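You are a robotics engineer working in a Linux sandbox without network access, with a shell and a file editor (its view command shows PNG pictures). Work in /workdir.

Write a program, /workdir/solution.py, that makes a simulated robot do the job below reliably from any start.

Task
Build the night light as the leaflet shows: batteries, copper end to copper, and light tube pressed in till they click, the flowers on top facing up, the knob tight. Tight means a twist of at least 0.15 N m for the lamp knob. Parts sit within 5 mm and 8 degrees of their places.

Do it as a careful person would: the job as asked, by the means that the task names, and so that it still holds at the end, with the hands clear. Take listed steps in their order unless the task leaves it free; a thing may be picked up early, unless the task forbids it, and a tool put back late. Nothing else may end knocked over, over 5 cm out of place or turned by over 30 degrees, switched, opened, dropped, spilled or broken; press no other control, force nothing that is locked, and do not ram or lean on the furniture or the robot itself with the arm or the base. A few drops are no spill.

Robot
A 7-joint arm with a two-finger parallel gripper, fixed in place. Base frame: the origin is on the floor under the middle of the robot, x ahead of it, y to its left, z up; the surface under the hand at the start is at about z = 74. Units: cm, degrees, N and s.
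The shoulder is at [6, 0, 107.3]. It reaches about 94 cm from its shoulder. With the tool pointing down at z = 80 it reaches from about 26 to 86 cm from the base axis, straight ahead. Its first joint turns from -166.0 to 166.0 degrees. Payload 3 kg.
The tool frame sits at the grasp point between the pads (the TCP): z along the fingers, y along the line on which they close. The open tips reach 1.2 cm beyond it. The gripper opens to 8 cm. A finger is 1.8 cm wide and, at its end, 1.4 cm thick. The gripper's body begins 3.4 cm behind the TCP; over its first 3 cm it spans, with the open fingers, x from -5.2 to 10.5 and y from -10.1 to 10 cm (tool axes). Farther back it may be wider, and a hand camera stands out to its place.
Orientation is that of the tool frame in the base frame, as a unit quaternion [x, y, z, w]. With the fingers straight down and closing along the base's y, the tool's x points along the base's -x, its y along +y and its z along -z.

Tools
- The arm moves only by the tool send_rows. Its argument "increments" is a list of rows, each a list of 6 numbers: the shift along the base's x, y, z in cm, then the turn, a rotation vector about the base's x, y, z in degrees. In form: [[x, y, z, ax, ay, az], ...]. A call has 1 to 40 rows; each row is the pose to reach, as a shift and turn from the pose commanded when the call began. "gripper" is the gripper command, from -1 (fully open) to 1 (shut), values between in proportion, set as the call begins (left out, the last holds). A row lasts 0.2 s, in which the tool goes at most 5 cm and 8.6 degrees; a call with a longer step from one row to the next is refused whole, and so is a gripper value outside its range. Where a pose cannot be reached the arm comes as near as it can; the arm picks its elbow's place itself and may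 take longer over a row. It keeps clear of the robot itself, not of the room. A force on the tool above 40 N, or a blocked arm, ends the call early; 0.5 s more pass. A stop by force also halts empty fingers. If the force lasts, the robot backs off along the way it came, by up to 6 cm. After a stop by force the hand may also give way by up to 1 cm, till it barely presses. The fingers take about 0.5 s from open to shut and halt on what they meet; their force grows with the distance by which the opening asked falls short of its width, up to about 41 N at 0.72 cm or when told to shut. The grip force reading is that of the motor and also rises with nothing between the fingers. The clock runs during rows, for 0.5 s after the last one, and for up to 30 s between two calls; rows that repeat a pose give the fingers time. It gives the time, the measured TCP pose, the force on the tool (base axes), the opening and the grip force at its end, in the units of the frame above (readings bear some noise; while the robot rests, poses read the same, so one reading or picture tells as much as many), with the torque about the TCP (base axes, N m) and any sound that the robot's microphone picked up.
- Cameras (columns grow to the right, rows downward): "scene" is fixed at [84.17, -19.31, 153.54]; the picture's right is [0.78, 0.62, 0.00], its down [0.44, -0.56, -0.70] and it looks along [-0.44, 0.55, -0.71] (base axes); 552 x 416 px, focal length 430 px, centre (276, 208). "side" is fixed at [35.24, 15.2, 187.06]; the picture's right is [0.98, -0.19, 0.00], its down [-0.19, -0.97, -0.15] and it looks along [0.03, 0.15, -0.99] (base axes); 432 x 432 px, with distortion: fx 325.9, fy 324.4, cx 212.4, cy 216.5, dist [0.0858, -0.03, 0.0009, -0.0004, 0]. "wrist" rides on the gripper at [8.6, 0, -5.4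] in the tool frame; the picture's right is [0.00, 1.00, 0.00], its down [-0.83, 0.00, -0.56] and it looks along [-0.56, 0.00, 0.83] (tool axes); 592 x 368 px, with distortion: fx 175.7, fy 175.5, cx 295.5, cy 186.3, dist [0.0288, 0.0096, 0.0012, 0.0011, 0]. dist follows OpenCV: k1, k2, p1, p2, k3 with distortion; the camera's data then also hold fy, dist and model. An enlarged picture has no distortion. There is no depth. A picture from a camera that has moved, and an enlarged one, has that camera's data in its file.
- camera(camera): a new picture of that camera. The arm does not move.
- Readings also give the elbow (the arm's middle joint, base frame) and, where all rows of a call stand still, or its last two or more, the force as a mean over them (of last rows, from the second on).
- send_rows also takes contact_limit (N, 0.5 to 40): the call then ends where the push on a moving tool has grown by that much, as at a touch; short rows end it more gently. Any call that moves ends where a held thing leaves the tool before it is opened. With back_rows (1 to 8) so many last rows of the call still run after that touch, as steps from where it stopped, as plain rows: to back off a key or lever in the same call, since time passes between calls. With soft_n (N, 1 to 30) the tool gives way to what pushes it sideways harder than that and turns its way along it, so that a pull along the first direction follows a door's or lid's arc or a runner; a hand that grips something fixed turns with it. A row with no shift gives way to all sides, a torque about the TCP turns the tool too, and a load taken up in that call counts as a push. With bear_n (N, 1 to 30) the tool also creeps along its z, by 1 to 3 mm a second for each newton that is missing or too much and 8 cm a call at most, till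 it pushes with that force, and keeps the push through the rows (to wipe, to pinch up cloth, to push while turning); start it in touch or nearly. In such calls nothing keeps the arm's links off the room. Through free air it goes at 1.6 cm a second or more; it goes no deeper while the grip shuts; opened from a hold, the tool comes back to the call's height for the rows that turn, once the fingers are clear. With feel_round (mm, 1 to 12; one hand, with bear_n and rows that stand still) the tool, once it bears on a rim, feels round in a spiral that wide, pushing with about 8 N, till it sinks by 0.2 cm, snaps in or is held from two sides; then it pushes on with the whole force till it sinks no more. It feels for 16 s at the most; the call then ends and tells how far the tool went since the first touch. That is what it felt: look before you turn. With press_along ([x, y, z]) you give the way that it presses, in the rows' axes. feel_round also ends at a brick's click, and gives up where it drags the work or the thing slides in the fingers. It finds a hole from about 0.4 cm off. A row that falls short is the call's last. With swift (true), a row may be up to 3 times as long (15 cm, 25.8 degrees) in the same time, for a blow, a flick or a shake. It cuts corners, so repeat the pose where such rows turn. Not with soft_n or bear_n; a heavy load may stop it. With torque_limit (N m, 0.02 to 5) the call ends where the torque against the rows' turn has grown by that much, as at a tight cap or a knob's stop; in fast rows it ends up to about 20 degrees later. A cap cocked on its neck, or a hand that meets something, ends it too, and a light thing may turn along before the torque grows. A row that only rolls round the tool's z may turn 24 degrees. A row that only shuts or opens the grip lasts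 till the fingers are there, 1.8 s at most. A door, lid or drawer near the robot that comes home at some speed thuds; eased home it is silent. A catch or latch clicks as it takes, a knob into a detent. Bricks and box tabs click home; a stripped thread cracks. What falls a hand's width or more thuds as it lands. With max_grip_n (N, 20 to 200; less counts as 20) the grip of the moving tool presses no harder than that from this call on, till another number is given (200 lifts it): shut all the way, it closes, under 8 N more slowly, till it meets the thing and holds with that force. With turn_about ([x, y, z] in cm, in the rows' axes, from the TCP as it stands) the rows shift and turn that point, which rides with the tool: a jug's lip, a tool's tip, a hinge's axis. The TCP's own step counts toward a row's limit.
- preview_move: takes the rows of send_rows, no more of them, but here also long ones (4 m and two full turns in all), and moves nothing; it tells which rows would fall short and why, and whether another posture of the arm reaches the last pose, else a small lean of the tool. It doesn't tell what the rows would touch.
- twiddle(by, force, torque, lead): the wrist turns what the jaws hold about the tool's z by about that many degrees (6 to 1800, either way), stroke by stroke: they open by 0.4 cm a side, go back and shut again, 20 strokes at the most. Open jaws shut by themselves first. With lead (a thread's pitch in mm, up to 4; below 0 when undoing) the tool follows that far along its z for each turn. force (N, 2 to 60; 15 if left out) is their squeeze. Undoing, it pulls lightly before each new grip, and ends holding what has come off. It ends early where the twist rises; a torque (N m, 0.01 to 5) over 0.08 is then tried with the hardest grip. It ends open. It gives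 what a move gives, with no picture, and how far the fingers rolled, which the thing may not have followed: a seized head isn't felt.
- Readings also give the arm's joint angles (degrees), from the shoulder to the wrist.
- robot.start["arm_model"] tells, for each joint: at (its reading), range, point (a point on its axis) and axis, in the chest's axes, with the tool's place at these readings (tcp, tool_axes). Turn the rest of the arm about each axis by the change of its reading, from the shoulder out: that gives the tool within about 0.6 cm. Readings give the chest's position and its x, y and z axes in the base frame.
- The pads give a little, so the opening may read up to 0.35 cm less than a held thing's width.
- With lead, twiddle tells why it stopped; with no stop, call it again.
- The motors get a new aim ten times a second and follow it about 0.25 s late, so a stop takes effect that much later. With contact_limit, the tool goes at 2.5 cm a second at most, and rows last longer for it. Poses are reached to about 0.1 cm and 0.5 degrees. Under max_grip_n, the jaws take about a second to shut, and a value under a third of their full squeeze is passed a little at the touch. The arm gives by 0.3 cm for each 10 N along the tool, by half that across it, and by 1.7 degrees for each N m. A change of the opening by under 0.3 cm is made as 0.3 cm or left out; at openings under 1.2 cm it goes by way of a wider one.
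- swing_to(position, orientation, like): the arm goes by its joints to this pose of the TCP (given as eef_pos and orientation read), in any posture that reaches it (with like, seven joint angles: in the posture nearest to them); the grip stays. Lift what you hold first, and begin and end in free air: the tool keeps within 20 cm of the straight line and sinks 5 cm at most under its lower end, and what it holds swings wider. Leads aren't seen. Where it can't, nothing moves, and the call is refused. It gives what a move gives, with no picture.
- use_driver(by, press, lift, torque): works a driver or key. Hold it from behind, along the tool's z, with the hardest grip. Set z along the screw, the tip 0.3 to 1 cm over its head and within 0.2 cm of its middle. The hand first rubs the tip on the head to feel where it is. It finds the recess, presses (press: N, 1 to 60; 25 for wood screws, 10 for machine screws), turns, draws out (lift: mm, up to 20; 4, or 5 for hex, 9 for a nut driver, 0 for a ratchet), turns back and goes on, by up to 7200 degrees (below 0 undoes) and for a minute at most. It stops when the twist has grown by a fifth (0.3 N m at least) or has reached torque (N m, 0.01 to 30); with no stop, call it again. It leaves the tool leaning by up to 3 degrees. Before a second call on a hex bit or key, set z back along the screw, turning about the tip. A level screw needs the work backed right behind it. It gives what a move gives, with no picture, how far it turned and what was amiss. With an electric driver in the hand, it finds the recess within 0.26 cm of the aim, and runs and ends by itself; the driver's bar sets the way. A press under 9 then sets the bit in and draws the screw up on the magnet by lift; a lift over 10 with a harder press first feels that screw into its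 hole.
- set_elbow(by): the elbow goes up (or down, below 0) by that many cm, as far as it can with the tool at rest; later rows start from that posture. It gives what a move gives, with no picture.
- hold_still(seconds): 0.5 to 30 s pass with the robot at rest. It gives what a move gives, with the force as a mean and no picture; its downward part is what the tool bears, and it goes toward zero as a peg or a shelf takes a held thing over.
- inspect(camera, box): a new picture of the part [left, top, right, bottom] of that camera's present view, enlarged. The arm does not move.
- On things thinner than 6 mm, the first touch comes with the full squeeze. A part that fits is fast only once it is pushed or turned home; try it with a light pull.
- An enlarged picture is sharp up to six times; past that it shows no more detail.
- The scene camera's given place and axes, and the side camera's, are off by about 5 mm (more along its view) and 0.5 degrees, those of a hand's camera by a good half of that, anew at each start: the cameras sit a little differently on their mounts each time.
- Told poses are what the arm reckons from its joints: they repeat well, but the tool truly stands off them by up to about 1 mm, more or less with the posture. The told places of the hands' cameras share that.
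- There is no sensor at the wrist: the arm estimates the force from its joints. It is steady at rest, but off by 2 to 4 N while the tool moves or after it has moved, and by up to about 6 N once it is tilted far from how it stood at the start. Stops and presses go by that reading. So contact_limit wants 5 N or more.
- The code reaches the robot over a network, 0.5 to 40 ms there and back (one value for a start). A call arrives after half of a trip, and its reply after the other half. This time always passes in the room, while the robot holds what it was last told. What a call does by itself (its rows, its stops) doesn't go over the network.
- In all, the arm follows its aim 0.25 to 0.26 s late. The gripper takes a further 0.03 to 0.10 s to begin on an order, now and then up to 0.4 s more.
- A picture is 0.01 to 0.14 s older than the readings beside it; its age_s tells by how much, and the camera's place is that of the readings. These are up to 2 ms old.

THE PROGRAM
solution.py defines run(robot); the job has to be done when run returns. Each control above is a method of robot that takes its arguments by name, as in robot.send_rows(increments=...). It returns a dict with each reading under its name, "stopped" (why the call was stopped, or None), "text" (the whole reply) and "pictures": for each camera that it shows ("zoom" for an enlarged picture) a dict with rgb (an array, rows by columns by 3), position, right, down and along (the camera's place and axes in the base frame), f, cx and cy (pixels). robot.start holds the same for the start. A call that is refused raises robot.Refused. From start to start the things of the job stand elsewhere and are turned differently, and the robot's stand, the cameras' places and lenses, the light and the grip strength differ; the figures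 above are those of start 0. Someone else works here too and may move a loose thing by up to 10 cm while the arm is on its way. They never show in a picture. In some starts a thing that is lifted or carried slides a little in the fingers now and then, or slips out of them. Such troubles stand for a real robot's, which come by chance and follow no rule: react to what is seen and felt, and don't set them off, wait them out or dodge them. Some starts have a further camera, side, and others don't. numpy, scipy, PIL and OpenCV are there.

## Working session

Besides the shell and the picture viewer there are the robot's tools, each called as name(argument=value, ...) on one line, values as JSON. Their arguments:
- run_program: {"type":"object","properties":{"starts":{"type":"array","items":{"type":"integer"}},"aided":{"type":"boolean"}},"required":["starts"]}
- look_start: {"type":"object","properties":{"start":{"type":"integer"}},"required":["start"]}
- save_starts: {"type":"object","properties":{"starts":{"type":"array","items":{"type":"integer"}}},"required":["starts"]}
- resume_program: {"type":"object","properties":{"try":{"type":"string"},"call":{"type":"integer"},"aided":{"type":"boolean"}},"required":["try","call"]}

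Start 0 reads:
time: 0.0
eef_pos: [41.73, 15.33, 98.56]
orientation: [0.0, 1.0, 0.0, 0.0]
force: [0.0, 0.0, 0.0]
wrist_torque: [0.0, 0.0, 0.0]
width: 8.0
finger_force: 0.0
joint angles: [21.3, -20.6, 2.0, 154.3, 1.0, 46.3, 22.5]
elbow: [2.71, -1.02, 139.81]
chest position: [-0.01, -0.02, 107.28]
chest axes: [[1.0, 0.0, 0.0], [0.0, 1.0, 0.0], [0.0, 0.0, 1.0]]
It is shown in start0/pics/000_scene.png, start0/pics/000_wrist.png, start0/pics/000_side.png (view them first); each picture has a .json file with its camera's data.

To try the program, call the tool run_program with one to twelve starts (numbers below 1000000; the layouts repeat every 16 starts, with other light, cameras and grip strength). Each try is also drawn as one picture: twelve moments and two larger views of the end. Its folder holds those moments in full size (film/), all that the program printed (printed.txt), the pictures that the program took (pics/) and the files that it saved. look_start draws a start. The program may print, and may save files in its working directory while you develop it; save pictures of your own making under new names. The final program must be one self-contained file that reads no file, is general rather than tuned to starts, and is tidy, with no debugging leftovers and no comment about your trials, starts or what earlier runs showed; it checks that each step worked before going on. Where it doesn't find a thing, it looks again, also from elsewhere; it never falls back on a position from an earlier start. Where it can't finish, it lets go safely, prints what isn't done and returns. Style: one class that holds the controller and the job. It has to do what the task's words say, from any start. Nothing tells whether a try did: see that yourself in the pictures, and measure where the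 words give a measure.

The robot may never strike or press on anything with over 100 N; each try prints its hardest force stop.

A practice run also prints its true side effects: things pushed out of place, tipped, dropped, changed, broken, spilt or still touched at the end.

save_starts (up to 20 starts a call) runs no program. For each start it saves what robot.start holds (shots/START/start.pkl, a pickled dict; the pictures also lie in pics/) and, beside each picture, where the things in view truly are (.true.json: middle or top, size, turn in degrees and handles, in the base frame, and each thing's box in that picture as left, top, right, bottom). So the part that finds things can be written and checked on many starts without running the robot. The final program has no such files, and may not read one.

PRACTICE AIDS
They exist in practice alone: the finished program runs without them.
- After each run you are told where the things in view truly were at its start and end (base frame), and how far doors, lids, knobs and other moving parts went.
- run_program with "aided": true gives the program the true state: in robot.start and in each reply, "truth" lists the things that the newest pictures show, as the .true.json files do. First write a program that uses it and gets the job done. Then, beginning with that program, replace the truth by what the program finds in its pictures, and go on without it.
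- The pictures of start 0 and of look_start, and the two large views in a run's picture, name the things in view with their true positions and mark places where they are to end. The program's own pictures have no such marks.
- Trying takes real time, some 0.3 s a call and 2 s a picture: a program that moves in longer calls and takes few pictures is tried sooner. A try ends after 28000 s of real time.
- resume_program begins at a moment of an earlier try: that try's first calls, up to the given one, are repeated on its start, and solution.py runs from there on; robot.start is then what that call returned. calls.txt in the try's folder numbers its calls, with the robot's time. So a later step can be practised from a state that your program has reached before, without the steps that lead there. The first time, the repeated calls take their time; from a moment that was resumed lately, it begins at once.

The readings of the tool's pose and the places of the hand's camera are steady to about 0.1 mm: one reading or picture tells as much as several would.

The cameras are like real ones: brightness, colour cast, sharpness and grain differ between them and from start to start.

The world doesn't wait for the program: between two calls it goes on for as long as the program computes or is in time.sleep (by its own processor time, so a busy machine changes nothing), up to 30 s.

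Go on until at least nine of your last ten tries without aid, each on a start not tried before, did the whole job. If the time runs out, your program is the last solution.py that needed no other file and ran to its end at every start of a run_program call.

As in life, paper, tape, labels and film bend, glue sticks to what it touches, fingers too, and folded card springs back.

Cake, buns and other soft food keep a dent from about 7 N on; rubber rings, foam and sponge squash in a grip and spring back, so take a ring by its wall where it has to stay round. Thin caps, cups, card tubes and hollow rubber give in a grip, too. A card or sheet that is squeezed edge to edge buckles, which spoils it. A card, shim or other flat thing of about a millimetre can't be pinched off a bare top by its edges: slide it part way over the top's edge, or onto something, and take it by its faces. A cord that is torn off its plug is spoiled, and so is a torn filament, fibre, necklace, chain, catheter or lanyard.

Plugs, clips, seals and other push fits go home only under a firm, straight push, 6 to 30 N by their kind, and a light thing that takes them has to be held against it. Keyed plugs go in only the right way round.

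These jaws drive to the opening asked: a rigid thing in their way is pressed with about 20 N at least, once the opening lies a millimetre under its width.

```bash
cd /workdir; ls -laR . | head -60; for f in start0/pics/*.json; do echo $f; cat $f; echo; done; nproc; free -g; python3 -c "import cv2, scipy, numpy; print(cv2.__version__, scipy.__version__, numpy.__version__)"; pip list 2>/dev/null
```

```text
.:
total 16
drwxr-xr-x  4 agent agent 4096 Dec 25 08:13 .
drwxr-xr-x 22 root  root  4096 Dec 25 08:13 ..
drwxr-xr-x  2 agent agent 4096 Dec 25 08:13 pics
drwxr-xr-x  3 agent agent 4096 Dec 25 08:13 start0

./pics:
total 8
drwxr-xr-x 2 agent agent 4096 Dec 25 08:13 .
drwxr-xr-x 4 agent agent 4096 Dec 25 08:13 ..

./start0:
total 12
drwxr-xr-x 3 agent agent 4096 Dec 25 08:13 .
drwxr-xr-x 4 agent agent 4096 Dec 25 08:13 ..
drwxr-xr-x 2 agent agent 4096 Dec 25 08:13 pics

./start0/pics:
total 1004
drwxr-xr-x 2 agent agent   4096 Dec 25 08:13 .
drwxr-xr-x 3 agent agent   4096 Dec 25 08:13 ..
-rw-r--r-- 1 agent agent    196 Jan  1  1970 000_scene.json
-rw-r--r-- 1 agent agent 387700 Jan  1  1970 000_scene.png
-rw-r--r-- 1 agent agent    272 Jan  1  1970 000_side.json
-rw-r--r-- 1 agent agent 276430 Jan  1  1970 000_side.png
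-rw-r--r-- 1 agent agent    269 Jan  1  1970 000_wrist.json
-rw-r--r-- 1 agent agent 339106 Jan  1  1970 000_wrist.png
start0/pics/000_scene.json
{"position": [84.17, -19.31, 153.54], "right": [0.7842, 0.6205, 0.0], "down": [0.4404, -0.5566, -0.7045], "along": [-0.4371, 0.5524, -0.7097], "f": 430.4, "cx": 276.0, "cy": 208.0, "age_s": 0.043}
start0/pics/000_side.json
{"position": [35.24, 15.2, 187.06], "right": [0.9809, -0.1944, 0.0], "down": [-0.1922, -0.9696, -0.1518], "along": [0.0295, 0.1489, -0.9884], "f": 325.9, "cx": 212.4, "cy": 216.5, "fy": 324.4, "dist": [0.0858, -0.03, 0.0009, -0.0004, 0], "model": "radial", "age_s": 0.055}
start0/pics/000_wrist.json
{"position": [33.1, 15.4, 103.98], "right": [-0.0006, 1.0, -0.0009], "down": [0.8264, 0.001, 0.5631], "along": [0.5631, -0.0003, -0.8264], "f": 175.7, "cx": 295.5, "cy": 186.3, "fy": 175.5, "dist": [0.0288, 0.0096, 0.0012, 0.0011, 0], "model": "radial", "age_s": 0.043}
2
               total        used        free      shared  buff/cache   available
Mem:               3           0           3           0           0           3
Swap:              0           0           0
4.12.0 1.16.1 2.3.5
```

View /workdir/start0/pics/000_scene.png

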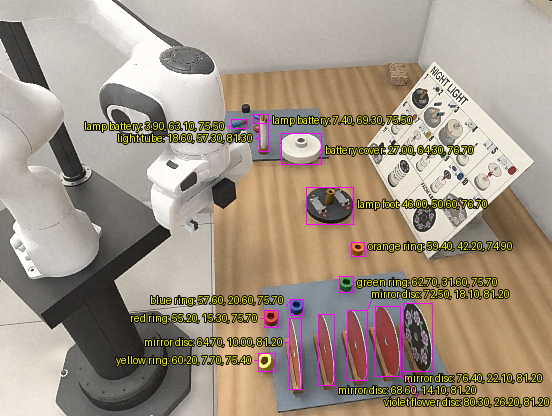

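View /workdir/start0/pics/000_wrist.png

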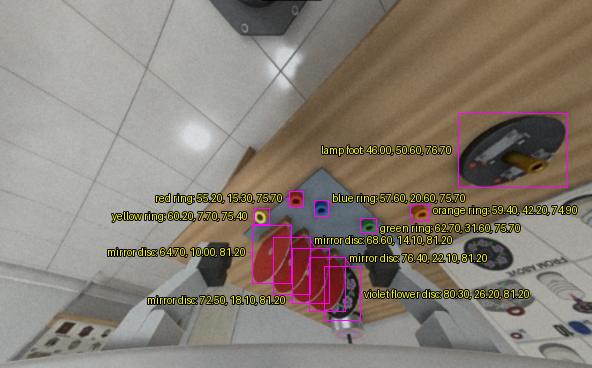

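View /workdir/start0/pics/000_side.png

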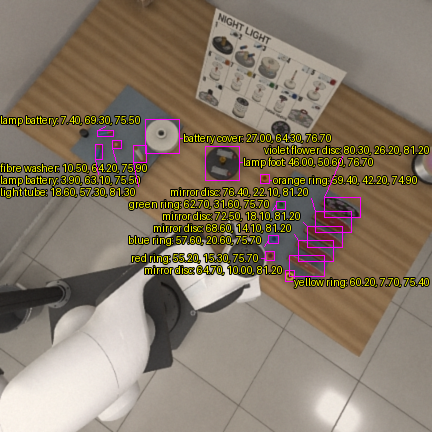

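save_starts(starts=[0,1,2,3,4,5,6,7,8,9,10,11,12,13,14,15])

```text
shots/0: start.pkl, pics/000_scene.true.json, pics/000_wrist.true.json, pics/000_side.true.json
shots/1: start.pkl, pics/000_scene.true.json, pics/000_wrist.true.json, pics/000_side.true.json
shots/2: start.pkl, pics/000_scene.true.json, pics/000_wrist.true.json, pics/000_side.true.json
shots/3: start.pkl, pics/000_scene.true.json, pics/000_wrist.true.json, pics/000_side.true.json
shots/4: start.pkl, pics/000_scene.true.json, pics/000_wrist.true.json, pics/000_side.true.json
shots/5: start.pkl, pics/000_scene.true.json, pics/000_wrist.true.json, pics/000_side.true.json
shots/6: start.pkl, pics/000_scene.true.json, pics/000_wrist.true.json, pics/000_side.true.json
shots/7: start.pkl, pics/000_scene.true.json, pics/000_wrist.true.json, pics/000_side.true.json
shots/8: start.pkl, pics/000_scene.true.json, pics/000_wrist.true.json, pics/000_side.true.json
shots/9: start.pkl, pics/000_scene.true.json, pics/000_wrist.true.json, pics/000_side.true.json
shots/10: start.pkl, pics/000_scene.true.json, pics/000_wrist.true.json, pics/000_side.true.json
shots/11: start.pkl, pics/000_scene.true.json, pics/000_wrist.true.json, pics/000_side.true.json
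shots/12: start.pkl, pics/000_scene.true.json, pics/000_wrist.true.json, pics/000_side.true.json
shots/13: start.pkl, pics/000_scene.true.json, pics/000_wrist.true.json, pics/000_side.true.json
shots/14: start.pkl, pics/000_scene.true.json, pics/000_wrist.true.json, pics/000_side.true.json
shots/15: start.pkl, pics/000_scene.true.json, pics/000_wrist.true.json, pics/000_side.true.json
```

```bash
cd /workdir; ls -R shots | head -40; cat shots/0/pics/*scene*.true.json; python3 -c "
import pickle
d=pickle.load(open('shots/0/start.pkl','rb'))
for k,v in d.items():
    if k=='pictures':
        for c,p in v.items(): print(c,{a:(b if a!='rgb' else b.shape) for a,b in p.items()})
    else: print(k,':',v)
"
```

```text
shots:
0
1
10
11
12
13
14
15
2
3
4
5
6
7
8
9

shots/0:
pics
start.pkl

shots/0/pics:
000_scene.json
000_scene.png
000_scene.true.json
000_side.json
000_side.png
000_side.true.json
000_wrist.json
000_wrist.png
000_wrist.true.json

shots/1:
pics
start.pkl

shots/1/pics:
000_scene.json
000_scene.png
{"time_s": 0.0, "things": [{"name": "lamp foot", "centre": [46.0, 50.6, 76.7], "size": [12.2, 12.2, 5.5], "yaw": -118.0, "tilt": 0, "foot_top_z": [74.0, 79.5], "box": [306, 187, 353, 224]}, {"name": "battery cover", "centre": [27.0, 64.3, 76.7], "size": [11.8, 11.8, 3.8], "yaw": 143.0, "tilt": 0, "foot_top_z": [74.8, 78.6], "box": [281, 133, 321, 164]}, {"name": "red ring", "centre": [55.2, 15.3, 75.7], "size": [2.8, 2.7, 1.8], "yaw": 160.0, "tilt": 0, "foot_top_z": [74.8, 76.6], "box": [264, 310, 278, 327]}, {"name": "mirror disc", "centre": [64.7, 10.0, 81.2], "size": [12.0, 12.0, 0.1], "yaw": -44.0, "tilt": 90, "foot_top_z": [75.0, 87.4], "box": [289, 318, 301, 389]}, {"name": "orange ring", "centre": [59.4, 42.2, 74.9], "size": [2.8, 2.7, 1.8], "yaw": 59.0, "tilt":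 0, "foot_top_z": [74.0, 75.8], "box": [351, 242, 364, 256]}, {"name": "mirror disc", "centre": [68.6, 14.1, 81.2], "size": [12.0, 12.0, 0.1], "yaw": -44.0, "tilt": 90, "foot_top_z": [75.0, 87.4], "box": [318, 314, 334, 385]}, {"name": "yellow ring", "centre": [60.2, 7.7, 75.4], "size": [2.8, 2.7, 1.8], "yaw": 100.0, "tilt": 24, "foot_top_z": [73.8, 77.0], "box": [258, 353, 275, 371]}, {"name": "mirror disc", "centre": [72.5, 18.1, 81.2], "size": [12.0, 12.0, 0.1], "yaw": -44.0, "tilt": 90, "foot_top_z": [75.0, 87.4], "box": [347, 310, 367, 380]}, {"name": "green ring", "centre": [62.7, 31.6, 75.7], "size": [2.8, 2.7, 1.8], "yaw": 0.0, "tilt": 0, "foot_top_z": [74.8, 76.6], "box": [339, 276, 353, 292]}, {"name": "mirror disc", "centre": [76.4, 22.1, 81.2], "size": [12.0, 12.0, 0.1], "yaw": -44.0, "tilt": 90, "foot_top_z": [75.0, 87.4], "box": [375, 306, 400, 376]}, {"name": "blue ring", "centre": [57.6, 20.6, 75.7], "size": [2.8, 2.7, 1.8], "yaw": 24.0, "tilt": 0, "foot_top_z": [74.8, 76.6], "box": [290, 299, 303, 315]}, {"name": "violet flower disc", "centre": [80.3, 26.2, 81.2], "size": [12.0, 12.0, 0.1], "yaw": -44.0, "tilt": 90, "foot_top_z": [75.0, 87.4], "box": [403, 303, 432, 371]}, {"name": "fibre washer", "centre": [10.5, 64.2, 75.9], "size": [3.0, 2.9, 0.2], "yaw": -49.0, "tilt": 0, "foot_top_z": [75.8, 76.0]}, {"name": "lamp battery", "centre": [3.9, 63.1, 75.5], "size": [1.4, 5.0, 1.4], "yaw": -20.0, "tilt": 0, "foot_top_z": [74.8, 76.2], "box": [231, 119, 247, 128]}, {"name": "lamp battery", "centre": [7.4, 69.3, 75.5], "size": [1.4, 5.0, 1.4], "yaw": -89.0, "tilt": 0, "foot_top_z": [74.8, 76.2], "box": [253, 114, 268, 123]}, {"name": "light tube", "centre": [18.6, 57.3, 81.3], "size": [2.6, 2.6, 12.4], "yaw": -49.0, "tilt": 0, "foot_top_z": [75.1, 87.5], "box":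 [259, 114, 268, 151]}]}stopped : None
text : time: 0.0
eef_pos: [41.73, 15.33, 98.56]
orientation: [0.0, 1.0, 0.0, 0.0]
force: [0.0, 0.0, 0.0]
wrist_torque: [0.0, 0.0, 0.0]
width: 8.0
finger_force: 0.0
joint angles: [21.3, -20.6, 2.0, 154.3, 1.0, 46.3, 22.5]
elbow: [2.71, -1.02, 139.81]
chest position: [-0.01, -0.02, 107.28]
chest axes: [[1.0, 0.0, 0.0], [0.0, 1.0, 0.0], [0.0, 0.0, 1.0]]
time : 0.0
eef_pos : [41.73, 15.33, 98.56]
orientation : [0.0, 1.0, 0.0, 0.0]
force : [0.0, 0.0, 0.0]
wrist_torque : [0.0, 0.0, 0.0]
width : 8.0
finger_force : 0.0
joint angles : [21.3, -20.6, 2.0, 154.3, 1.0, 46.3, 22.5]
elbow : [2.71, -1.02, 139.81]
chest position : [-0.01, -0.02, 107.28]
chest axes : [[1.0, 0.0, 0.0], [0.0, 1.0, 0.0], [0.0, 0.0, 1.0]]
scene {'position': array([ 84.17, -19.31, 153.54]), 'right': array([0.7842, 0.6205, 0.    ]), 'down': array([ 0.4404, -0.5566, -0.7045]), 'along': array([-0.4371,  0.5524, -0.7097]), 'f': 430.4, 'cx': 276.0, 'cy': 208.0, 'age_s': 0.043, 'rgb': (416, 552, 3)}
wrist {'position': array([ 33.1 ,  15.4 , 103.98]), 'right': array([-6.e-04,  1.e+00, -9.e-04]), 'down': array([0.8264, 0.001 , 0.5631]), 'along': array([ 5.631e-01, -3.000e-04, -8.264e-01]), 'f': 175.7, 'cx': 295.5, 'cy': 186.3, 'fy': 175.5, 'dist': array([0.0288, 0.0096, 0.0012, 0.0011, 0.    ]), 'model': 'radial', 'age_s': 0.043, 'rgb': (368, 592, 3)}
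side {'position': array([ 35.24,  15.2 , 187.06]), 'right': array([ 0.9809, -0.1944,  0.    ]), 'down': array([-0.1922, -0.9696, -0.1518]), 'along': array([ 0.0295,  0.1489, -0.9884]), 'f': 325.9, 'cx': 212.4, 'cy': 216.5, 'fy': 324.4, 'dist': array([ 0.0858, -0.03  ,  0.0009, -0.0004,  0.    ]), 'model': 'radial', 'age_s': 0.055, 'rgb': (432, 432, 3)}
arm_model : {'at': [21.27, -20.64, 2.02, 154.25, 0.99, 46.33, 22.51], 'range': [[-164.0, 164.0], [-99.0, 99.0], [-164.0, 164.0], [6.0, 174.0], [-164.0, 164.0], [-33.0, 179.0], [-209.0, 119.0]], 'point': [[6.0, 0.0, 0.0], [6.0, 0.0, 0.0], [-4.38, -4.04, 29.57], [2.71, -0.97, 32.48], [33.59, 11.97, 11.96], [33.59, 11.97, 11.96], [41.73, 15.34, 1.26]], 'axis': [[0.0, 0.0, 1.0], [-0.3628, 0.9319, 0.0], [-0.3284, -0.1279, 0.9358], [-0.3933, 0.9193, -0.0124], [0.6688, 0.2769, -0.6899], [-0.3824, 0.924, 0.0001], [0.0007, 0.0004, -1.0]], 'slides': [False, False, False, False, False, False, False], 'tcp': [41.74, 15.34, -8.74], 'tool_axes': [[-1.0, 0.0005, -0.0007], [0.0005, 1.0, 0.0004], [0.0007, 0.0004, -1.0]]}
```

```bash
cd /workdir; cat > solution.py <<'E'
def run(robot):
    robot.inspect(camera="scene", box=[365,55,535,260])
    robot.inspect(camera="scene", box=[400,60,500,160])
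    robot.inspect(camera="scene", box=[365,110,465,210])
    robot.inspect(camera="scene", box=[435,110,535,210])
    robot.inspect(camera="scene", box=[390,160,490,260])
    robot.inspect(camera="side", box=[190,5,350,150])
    robot.inspect(camera="scene", box=[220,90,330,175])
    robot.inspect(camera="scene", box=[290,170,370,235])
    robot.inspect(camera="scene", box=[250,265,450,415])
    robot.inspect(camera="side", box=[65,80,190,185])
E
python3 - <<'E'
from PIL import Image
ims=[Image.open(f'/workdir/shots/{i}/pics/000_scene.png') for i in range(16)]
print([i.size for i in ims])
import pickle
for g in range(2):
    M=Image.new('RGB',(640*3,480*3))
    for k in range(8):
        d=pickle.load(open(f'/workdir/shots/{g*8+k}/start.pkl','rb'))
        M.paste(Image.fromarray(d['pictures']['scene']['rgb']),((k%3)*640,(k//3)*480))
    M.save(f'/workdir/m{g}.png')
E
```

```text
[(552, 416), (552, 416), (552, 416), (552, 416), (552, 416), (552, 416), (552, 416), (552, 416), (552, 416), (552, 416), (552, 416), (552, 416), (552, 416), (552, 416), (552, 416), (552, 416)]
```

run_program(starts=[0], aided=true)

```text
start 0: the program ran to its end; ended at 1 s after 10 calls; force stops 0; side effects: none; picture: runs/002_start0/film.png
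truly, at the start (base frame, cm): lamp foot middle [46.0, 50.6, 76.7], turned -118.0 degrees; battery cover middle [27.0, 64.3, 76.7], turned 143.0 degrees; red ring middle [55.2, 15.3, 75.7], turned 160.0 degrees; mirror disc middle [64.7, 10.0, 81.2], turned -44.0 degrees; orange ring middle [59.4, 42.2, 74.9], turned 59.0 degrees; mirror disc middle [68.6, 14.1, 81.2], turned -44.0 degrees; yellow ring middle [60.2, 7.7, 75.4], turned 100.0 degrees; mirror disc middle [72.5, 18.1, 81.2], turned -44.0 degrees; green ring middle [62.7, 31.6, 75.7], turned 0.0 degrees; mirror disc middle [76.4, 22.1, 81.2], turned -44.0 degrees; blue ring middle [57.6, 20.6, 75.7], turned 24.0 degrees; violet flower disc middle [80.3, 26.2, 81.2], turned -44.0 degrees; fibre washer middle [10.5, 64.2, 75.9], turned -49.0 degrees; lamp battery middle [3.9, 63.1, 75.5], turned -20.0 degrees; lamp battery middle [7.4, 69.3, 75.5], turned -89.0 degrees; light tube middle [18.6, 57.3, 81.3], turned -49.0 degrees
truly, at the end (base frame, cm): lamp foot middle [46.0, 50.6, 76.7], turned -118.0 degrees; battery cover middle [27.0, 64.3, 76.7], turned 143.0 degrees; red ring middle [55.2, 15.3, 75.7], turned 160.0 degrees; mirror disc middle [64.7, 10.0, 81.2], turned -44.0 degrees; orange ring middle [59.4, 42.2, 74.9], turned 59.0 degrees; mirror disc middle [68.6, 14.1, 81.2], turned -44.0 degrees; yellow ring middle [60.2, 7.7, 75.4], turned 100.0 degrees; mirror disc middle [72.5, 18.1, 81.2], turned -44.0 degrees; green ring middle [62.7, 31.6, 75.7], turned 0.0 degrees; mirror disc middle [76.4, 22.1, 81.2], turned -44.0 degrees; blue ring middle [57.6, 20.6, 75.7], turned 24.0 degrees; violet flower disc middle [80.3, 26.2, 81.2], turned -44.0 degrees; fibre washer middle [10.5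, 64.2, 75.9], turned -49.0 degrees; lamp battery middle [3.9, 63.1, 75.5], turned -20.0 degrees; lamp battery middle [7.4, 69.3, 75.5], turned -89.0 degrees; light tube middle [18.6, 57.3, 81.3], turned -49.0 degrees
```

```bash
cd /workdir; ls -R runs; cat runs/002_start0/calls.txt; cat runs/002_start0/pics/001*.json; python3 -c "
from PIL import Image; import glob
for f in sorted(glob.glob('runs/002_start0/pics/*.png')): print(f, Image.open(f).size)"
```

```text
runs:
002_start0

runs/002_start0:
calls.txt
film
film.png
pics
printed.txt
solution.py

runs/002_start0/film:
00_0s.png
01_0s.png
02_0s.png
03_0s.png
04_0s.png
05_0s.png
06_1s.png
07_1s.png
08_1s.png
09_1s.png
10_1s.png
11_1s.png

runs/002_start0/pics:
000_scene.json
000_scene.png
000_side.json
000_side.png
000_wrist.json
000_wrist.png
001_zoom.json
001_zoom.png
002_zoom.json
002_zoom.png
003_zoom.json
003_zoom.png
004_zoom.json
004_zoom.png
005_zoom.json
005_zoom.png
006_zoom.json
006_zoom.png
007_zoom.json
007_zoom.png
008_zoom.json
008_zoom.png
009_zoom.json
009_zoom.png
010_zoom.json
010_zoom.png
1 0.1 s inspect
2 0.1 s inspect
3 0.2 s inspect
4 0.3 s inspect
5 0.3 s inspect
6 0.3 s inspect
7 0.4 s inspect
8 0.5 s inspect
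9 0.5 s inspect
10 0.6 s inspect
{"position": [84.17, -19.31, 153.54], "right": [0.7842, 0.6205, 0.0], "down": [0.4404, -0.5566, -0.7045], "along": [-0.4371, 0.5524, -0.7097], "f": 873.4, "cx": -8.1, "cy": 310.5, "age_s": 0.033}runs/002_start0/pics/000_scene.png (552, 416)
runs/002_start0/pics/000_side.png (432, 432)
runs/002_start0/pics/000_wrist.png (592, 368)
runs/002_start0/pics/001_zoom.png (552, 416)
runs/002_start0/pics/002_zoom.png (552, 416)
runs/002_start0/pics/003_zoom.png (552, 416)
runs/002_start0/pics/004_zoom.png (552, 416)
runs/002_start0/pics/005_zoom.png (552, 416)
runs/002_start0/pics/006_zoom.png (432, 432)
runs/002_start0/pics/007_zoom.png (552, 416)
runs/002_start0/pics/008_zoom.png (552, 416)
runs/002_start0/pics/009_zoom.png (552, 416)
runs/002_start0/pics/010_zoom.png (432, 432)
```

View /workdir/m0.png

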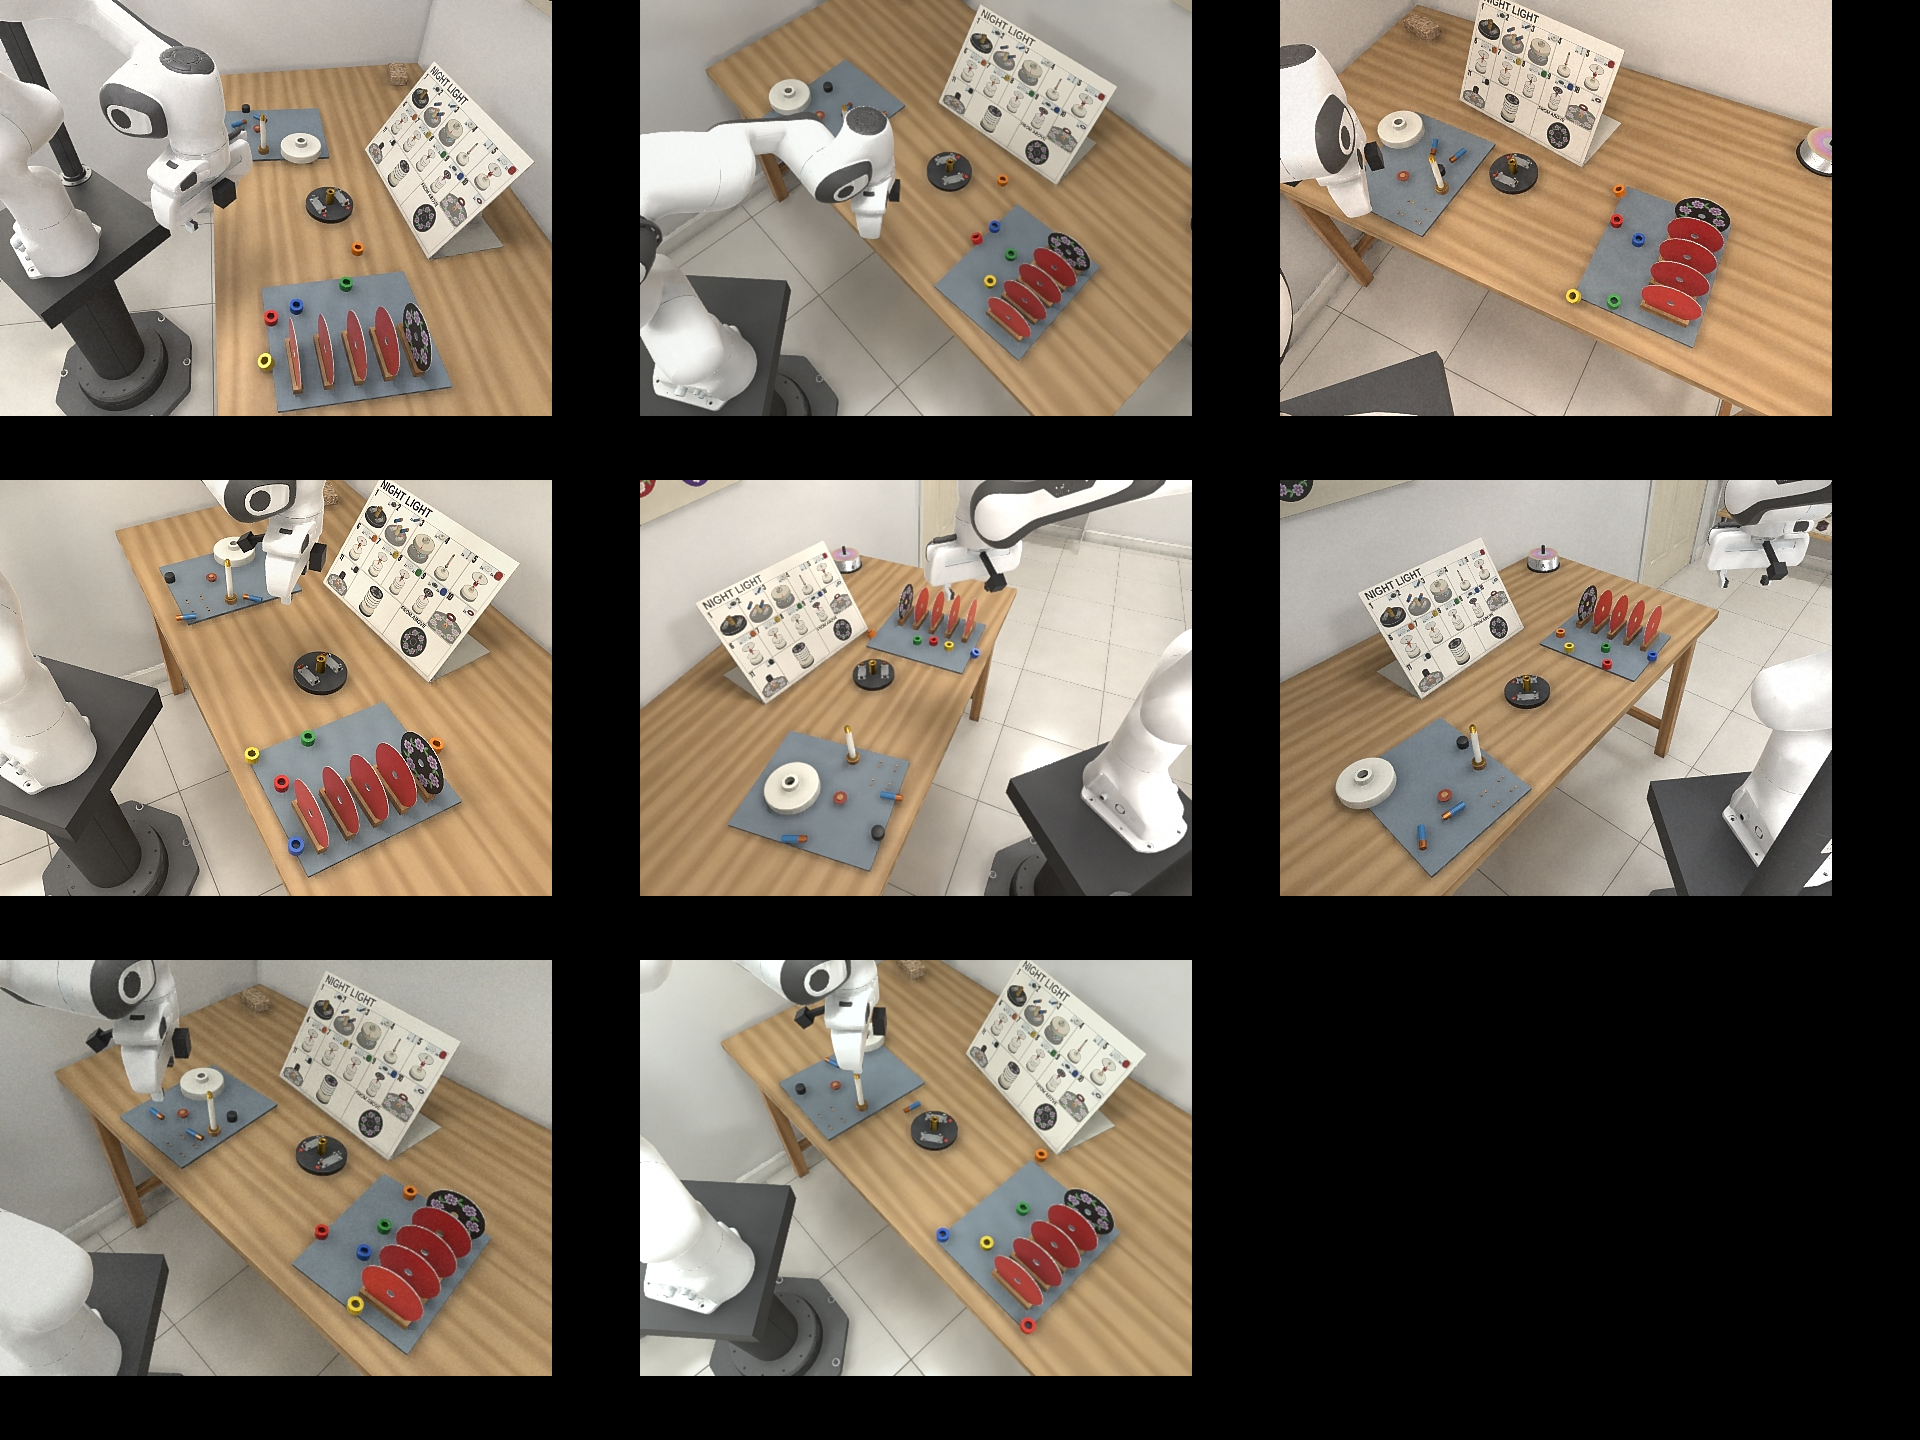

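View /workdir/m1.png

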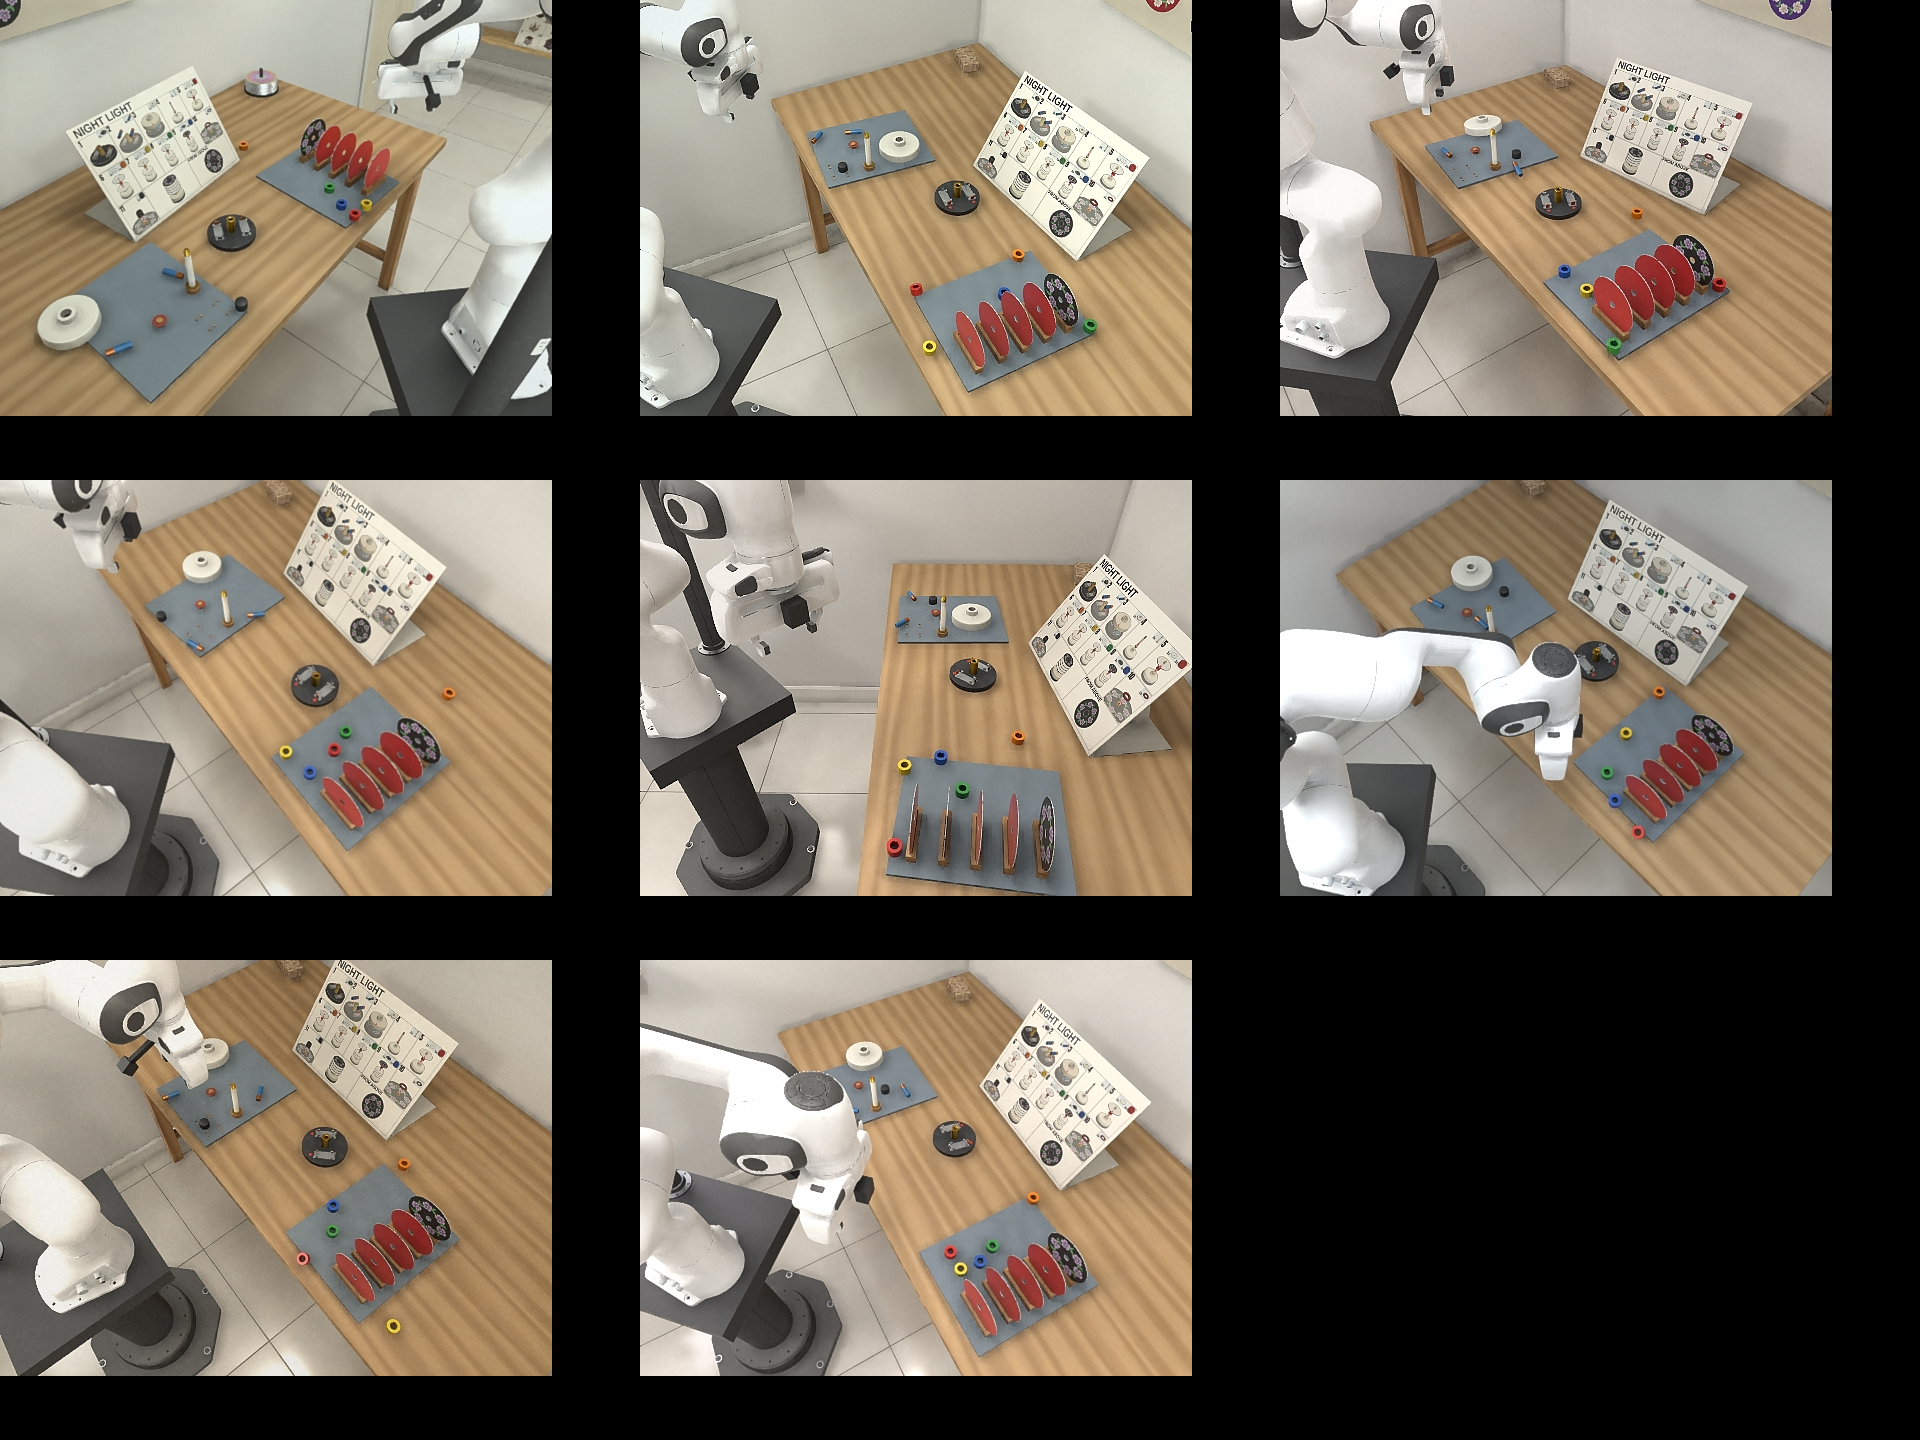

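```bash
cd /workdir; cat > solution.py <<'E'
def run(robot):
    for y in (0,50,100):
        for x in (175,235,290):
            robot.inspect(camera="scene", box=[x,y,x+88,y+66])
    robot.inspect(camera="scene", box=[190,140,278,206])
    robot.inspect(camera="scene", box=[110,130,198,196])
    robot.inspect(camera="scene", box=[80,95,168,161])
    robot.inspect(camera="scene", box=[90,165,178,231])
    robot.inspect(camera="scene", box=[345,265,433,331])
    robot.inspect(camera="scene", box=[370,185,458,251])
    robot.inspect(camera="scene", box=[270,260,358,326])
E
cat > mont.py <<'E'
import sys
from PIL import Image
out=sys.argv[1]; cols=int(sys.argv[2]); fs=sys.argv[3:]
ims=[Image.open(f).convert('RGB') for f in fs]
w=max(i.size[0] for i in ims); h=max(i.size[1] for i in ims)
rows=(len(ims)+cols-1)//cols
M=Image.new('RGB',(w*cols,h*rows))
for k,i in enumerate(ims): M.paste(i,((k%cols)*w,(k//cols)*h))
M.save(out)
E
```

```text
(no output)
```

run_program(starts=[2], aided=true)

```text
start 2: the program ran to its end; ended at 1 s after 16 calls; force stops 0; side effects: none; picture: runs/003_start2/film.png
truly, at the start (base frame, cm): lamp foot middle [43.3, 59.1, 76.7], turned 43.0 degrees; battery cover middle [19.0, 82.6, 76.7], turned 156.0 degrees; red ring middle [61.7, 37.1, 75.7], turned 8.0 degrees; mirror disc middle [62.2, 13.2, 81.2], turned -45.0 degrees; orange ring middle [65.9, 45.0, 75.4], turned -83.0 degrees; mirror disc middle [66.1, 17.2, 81.2], turned -45.0 degrees; yellow ring middle [45.9, 23.0, 75.4], turned 153.0 degrees; mirror disc middle [70.0, 21.1, 81.2], turned -45.0 degrees; green ring middle [53.2, 19.0, 75.7], turned -95.0 degrees; mirror disc middle [74.0, 25.1, 81.2], turned -45.0 degrees; blue ring middle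 [64.3, 30.8, 75.7], turned 50.0 degrees; violet flower disc middle [77.9, 29.1, 81.2], turned -45.0 degrees; fibre washer middle [17.0, 66.6, 75.9], turned -47.0 degrees; lamp battery middle [26.1, 73.7, 75.5], turned 161.0 degrees; lamp battery middle [31.2, 68.9, 75.5], turned 121.0 degrees; light tube middle [25.3, 60.0, 81.3], turned -47.0 degrees
truly, at the end (base frame, cm): lamp foot middle [43.3, 59.1, 76.7], turned 43.0 degrees; battery cover middle [19.0, 82.6, 76.7], turned 156.0 degrees; red ring middle [61.7, 37.1, 75.7], turned 8.0 degrees; mirror disc middle [62.2, 13.2, 81.2], turned -45.0 degrees; orange ring middle [65.9, 45.0, 75.4], turned -83.0 degrees; mirror disc middle [66.1, 17.2, 81.2], turned -45.0 degrees; yellow ring middle [45.9, 23.0, 75.4], turned 153.0 degrees; mirror disc middle [70.0, 21.1, 81.2], turned -45.0 degrees; green ring middle [53.2, 19.0, 75.7], turned -95.0 degrees; mirror disc middle [74.0, 25.1, 81.2], turned -45.0 degrees; blue ring middle [64.3, 30.8, 75.7], turned 50.0 degrees; violet flower disc middle [77.9, 29.1, 81.2], turned -45.0 degrees; fibre washer middle [17.0, 66.6, 75.9], turned -47.0 degrees; lamp battery middle [26.1, 73.7, 75.5], turned 161.0 degrees; lamp battery middle [31.2, 68.9, 75.5], turned 121.0 degrees; light tube middle [25.3, 60.0, 81.3], turned -47.0 degrees
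```

```bash
cd /workdir; d=$(ls -d runs/*_start2|tail -1); python3 mont.py a.png 3 $d/pics/00[1-9]_zoom.png; python3 mont.py b.png 3 $d/pics/01[0-9]_zoom.png
```

```text
(no output)
```

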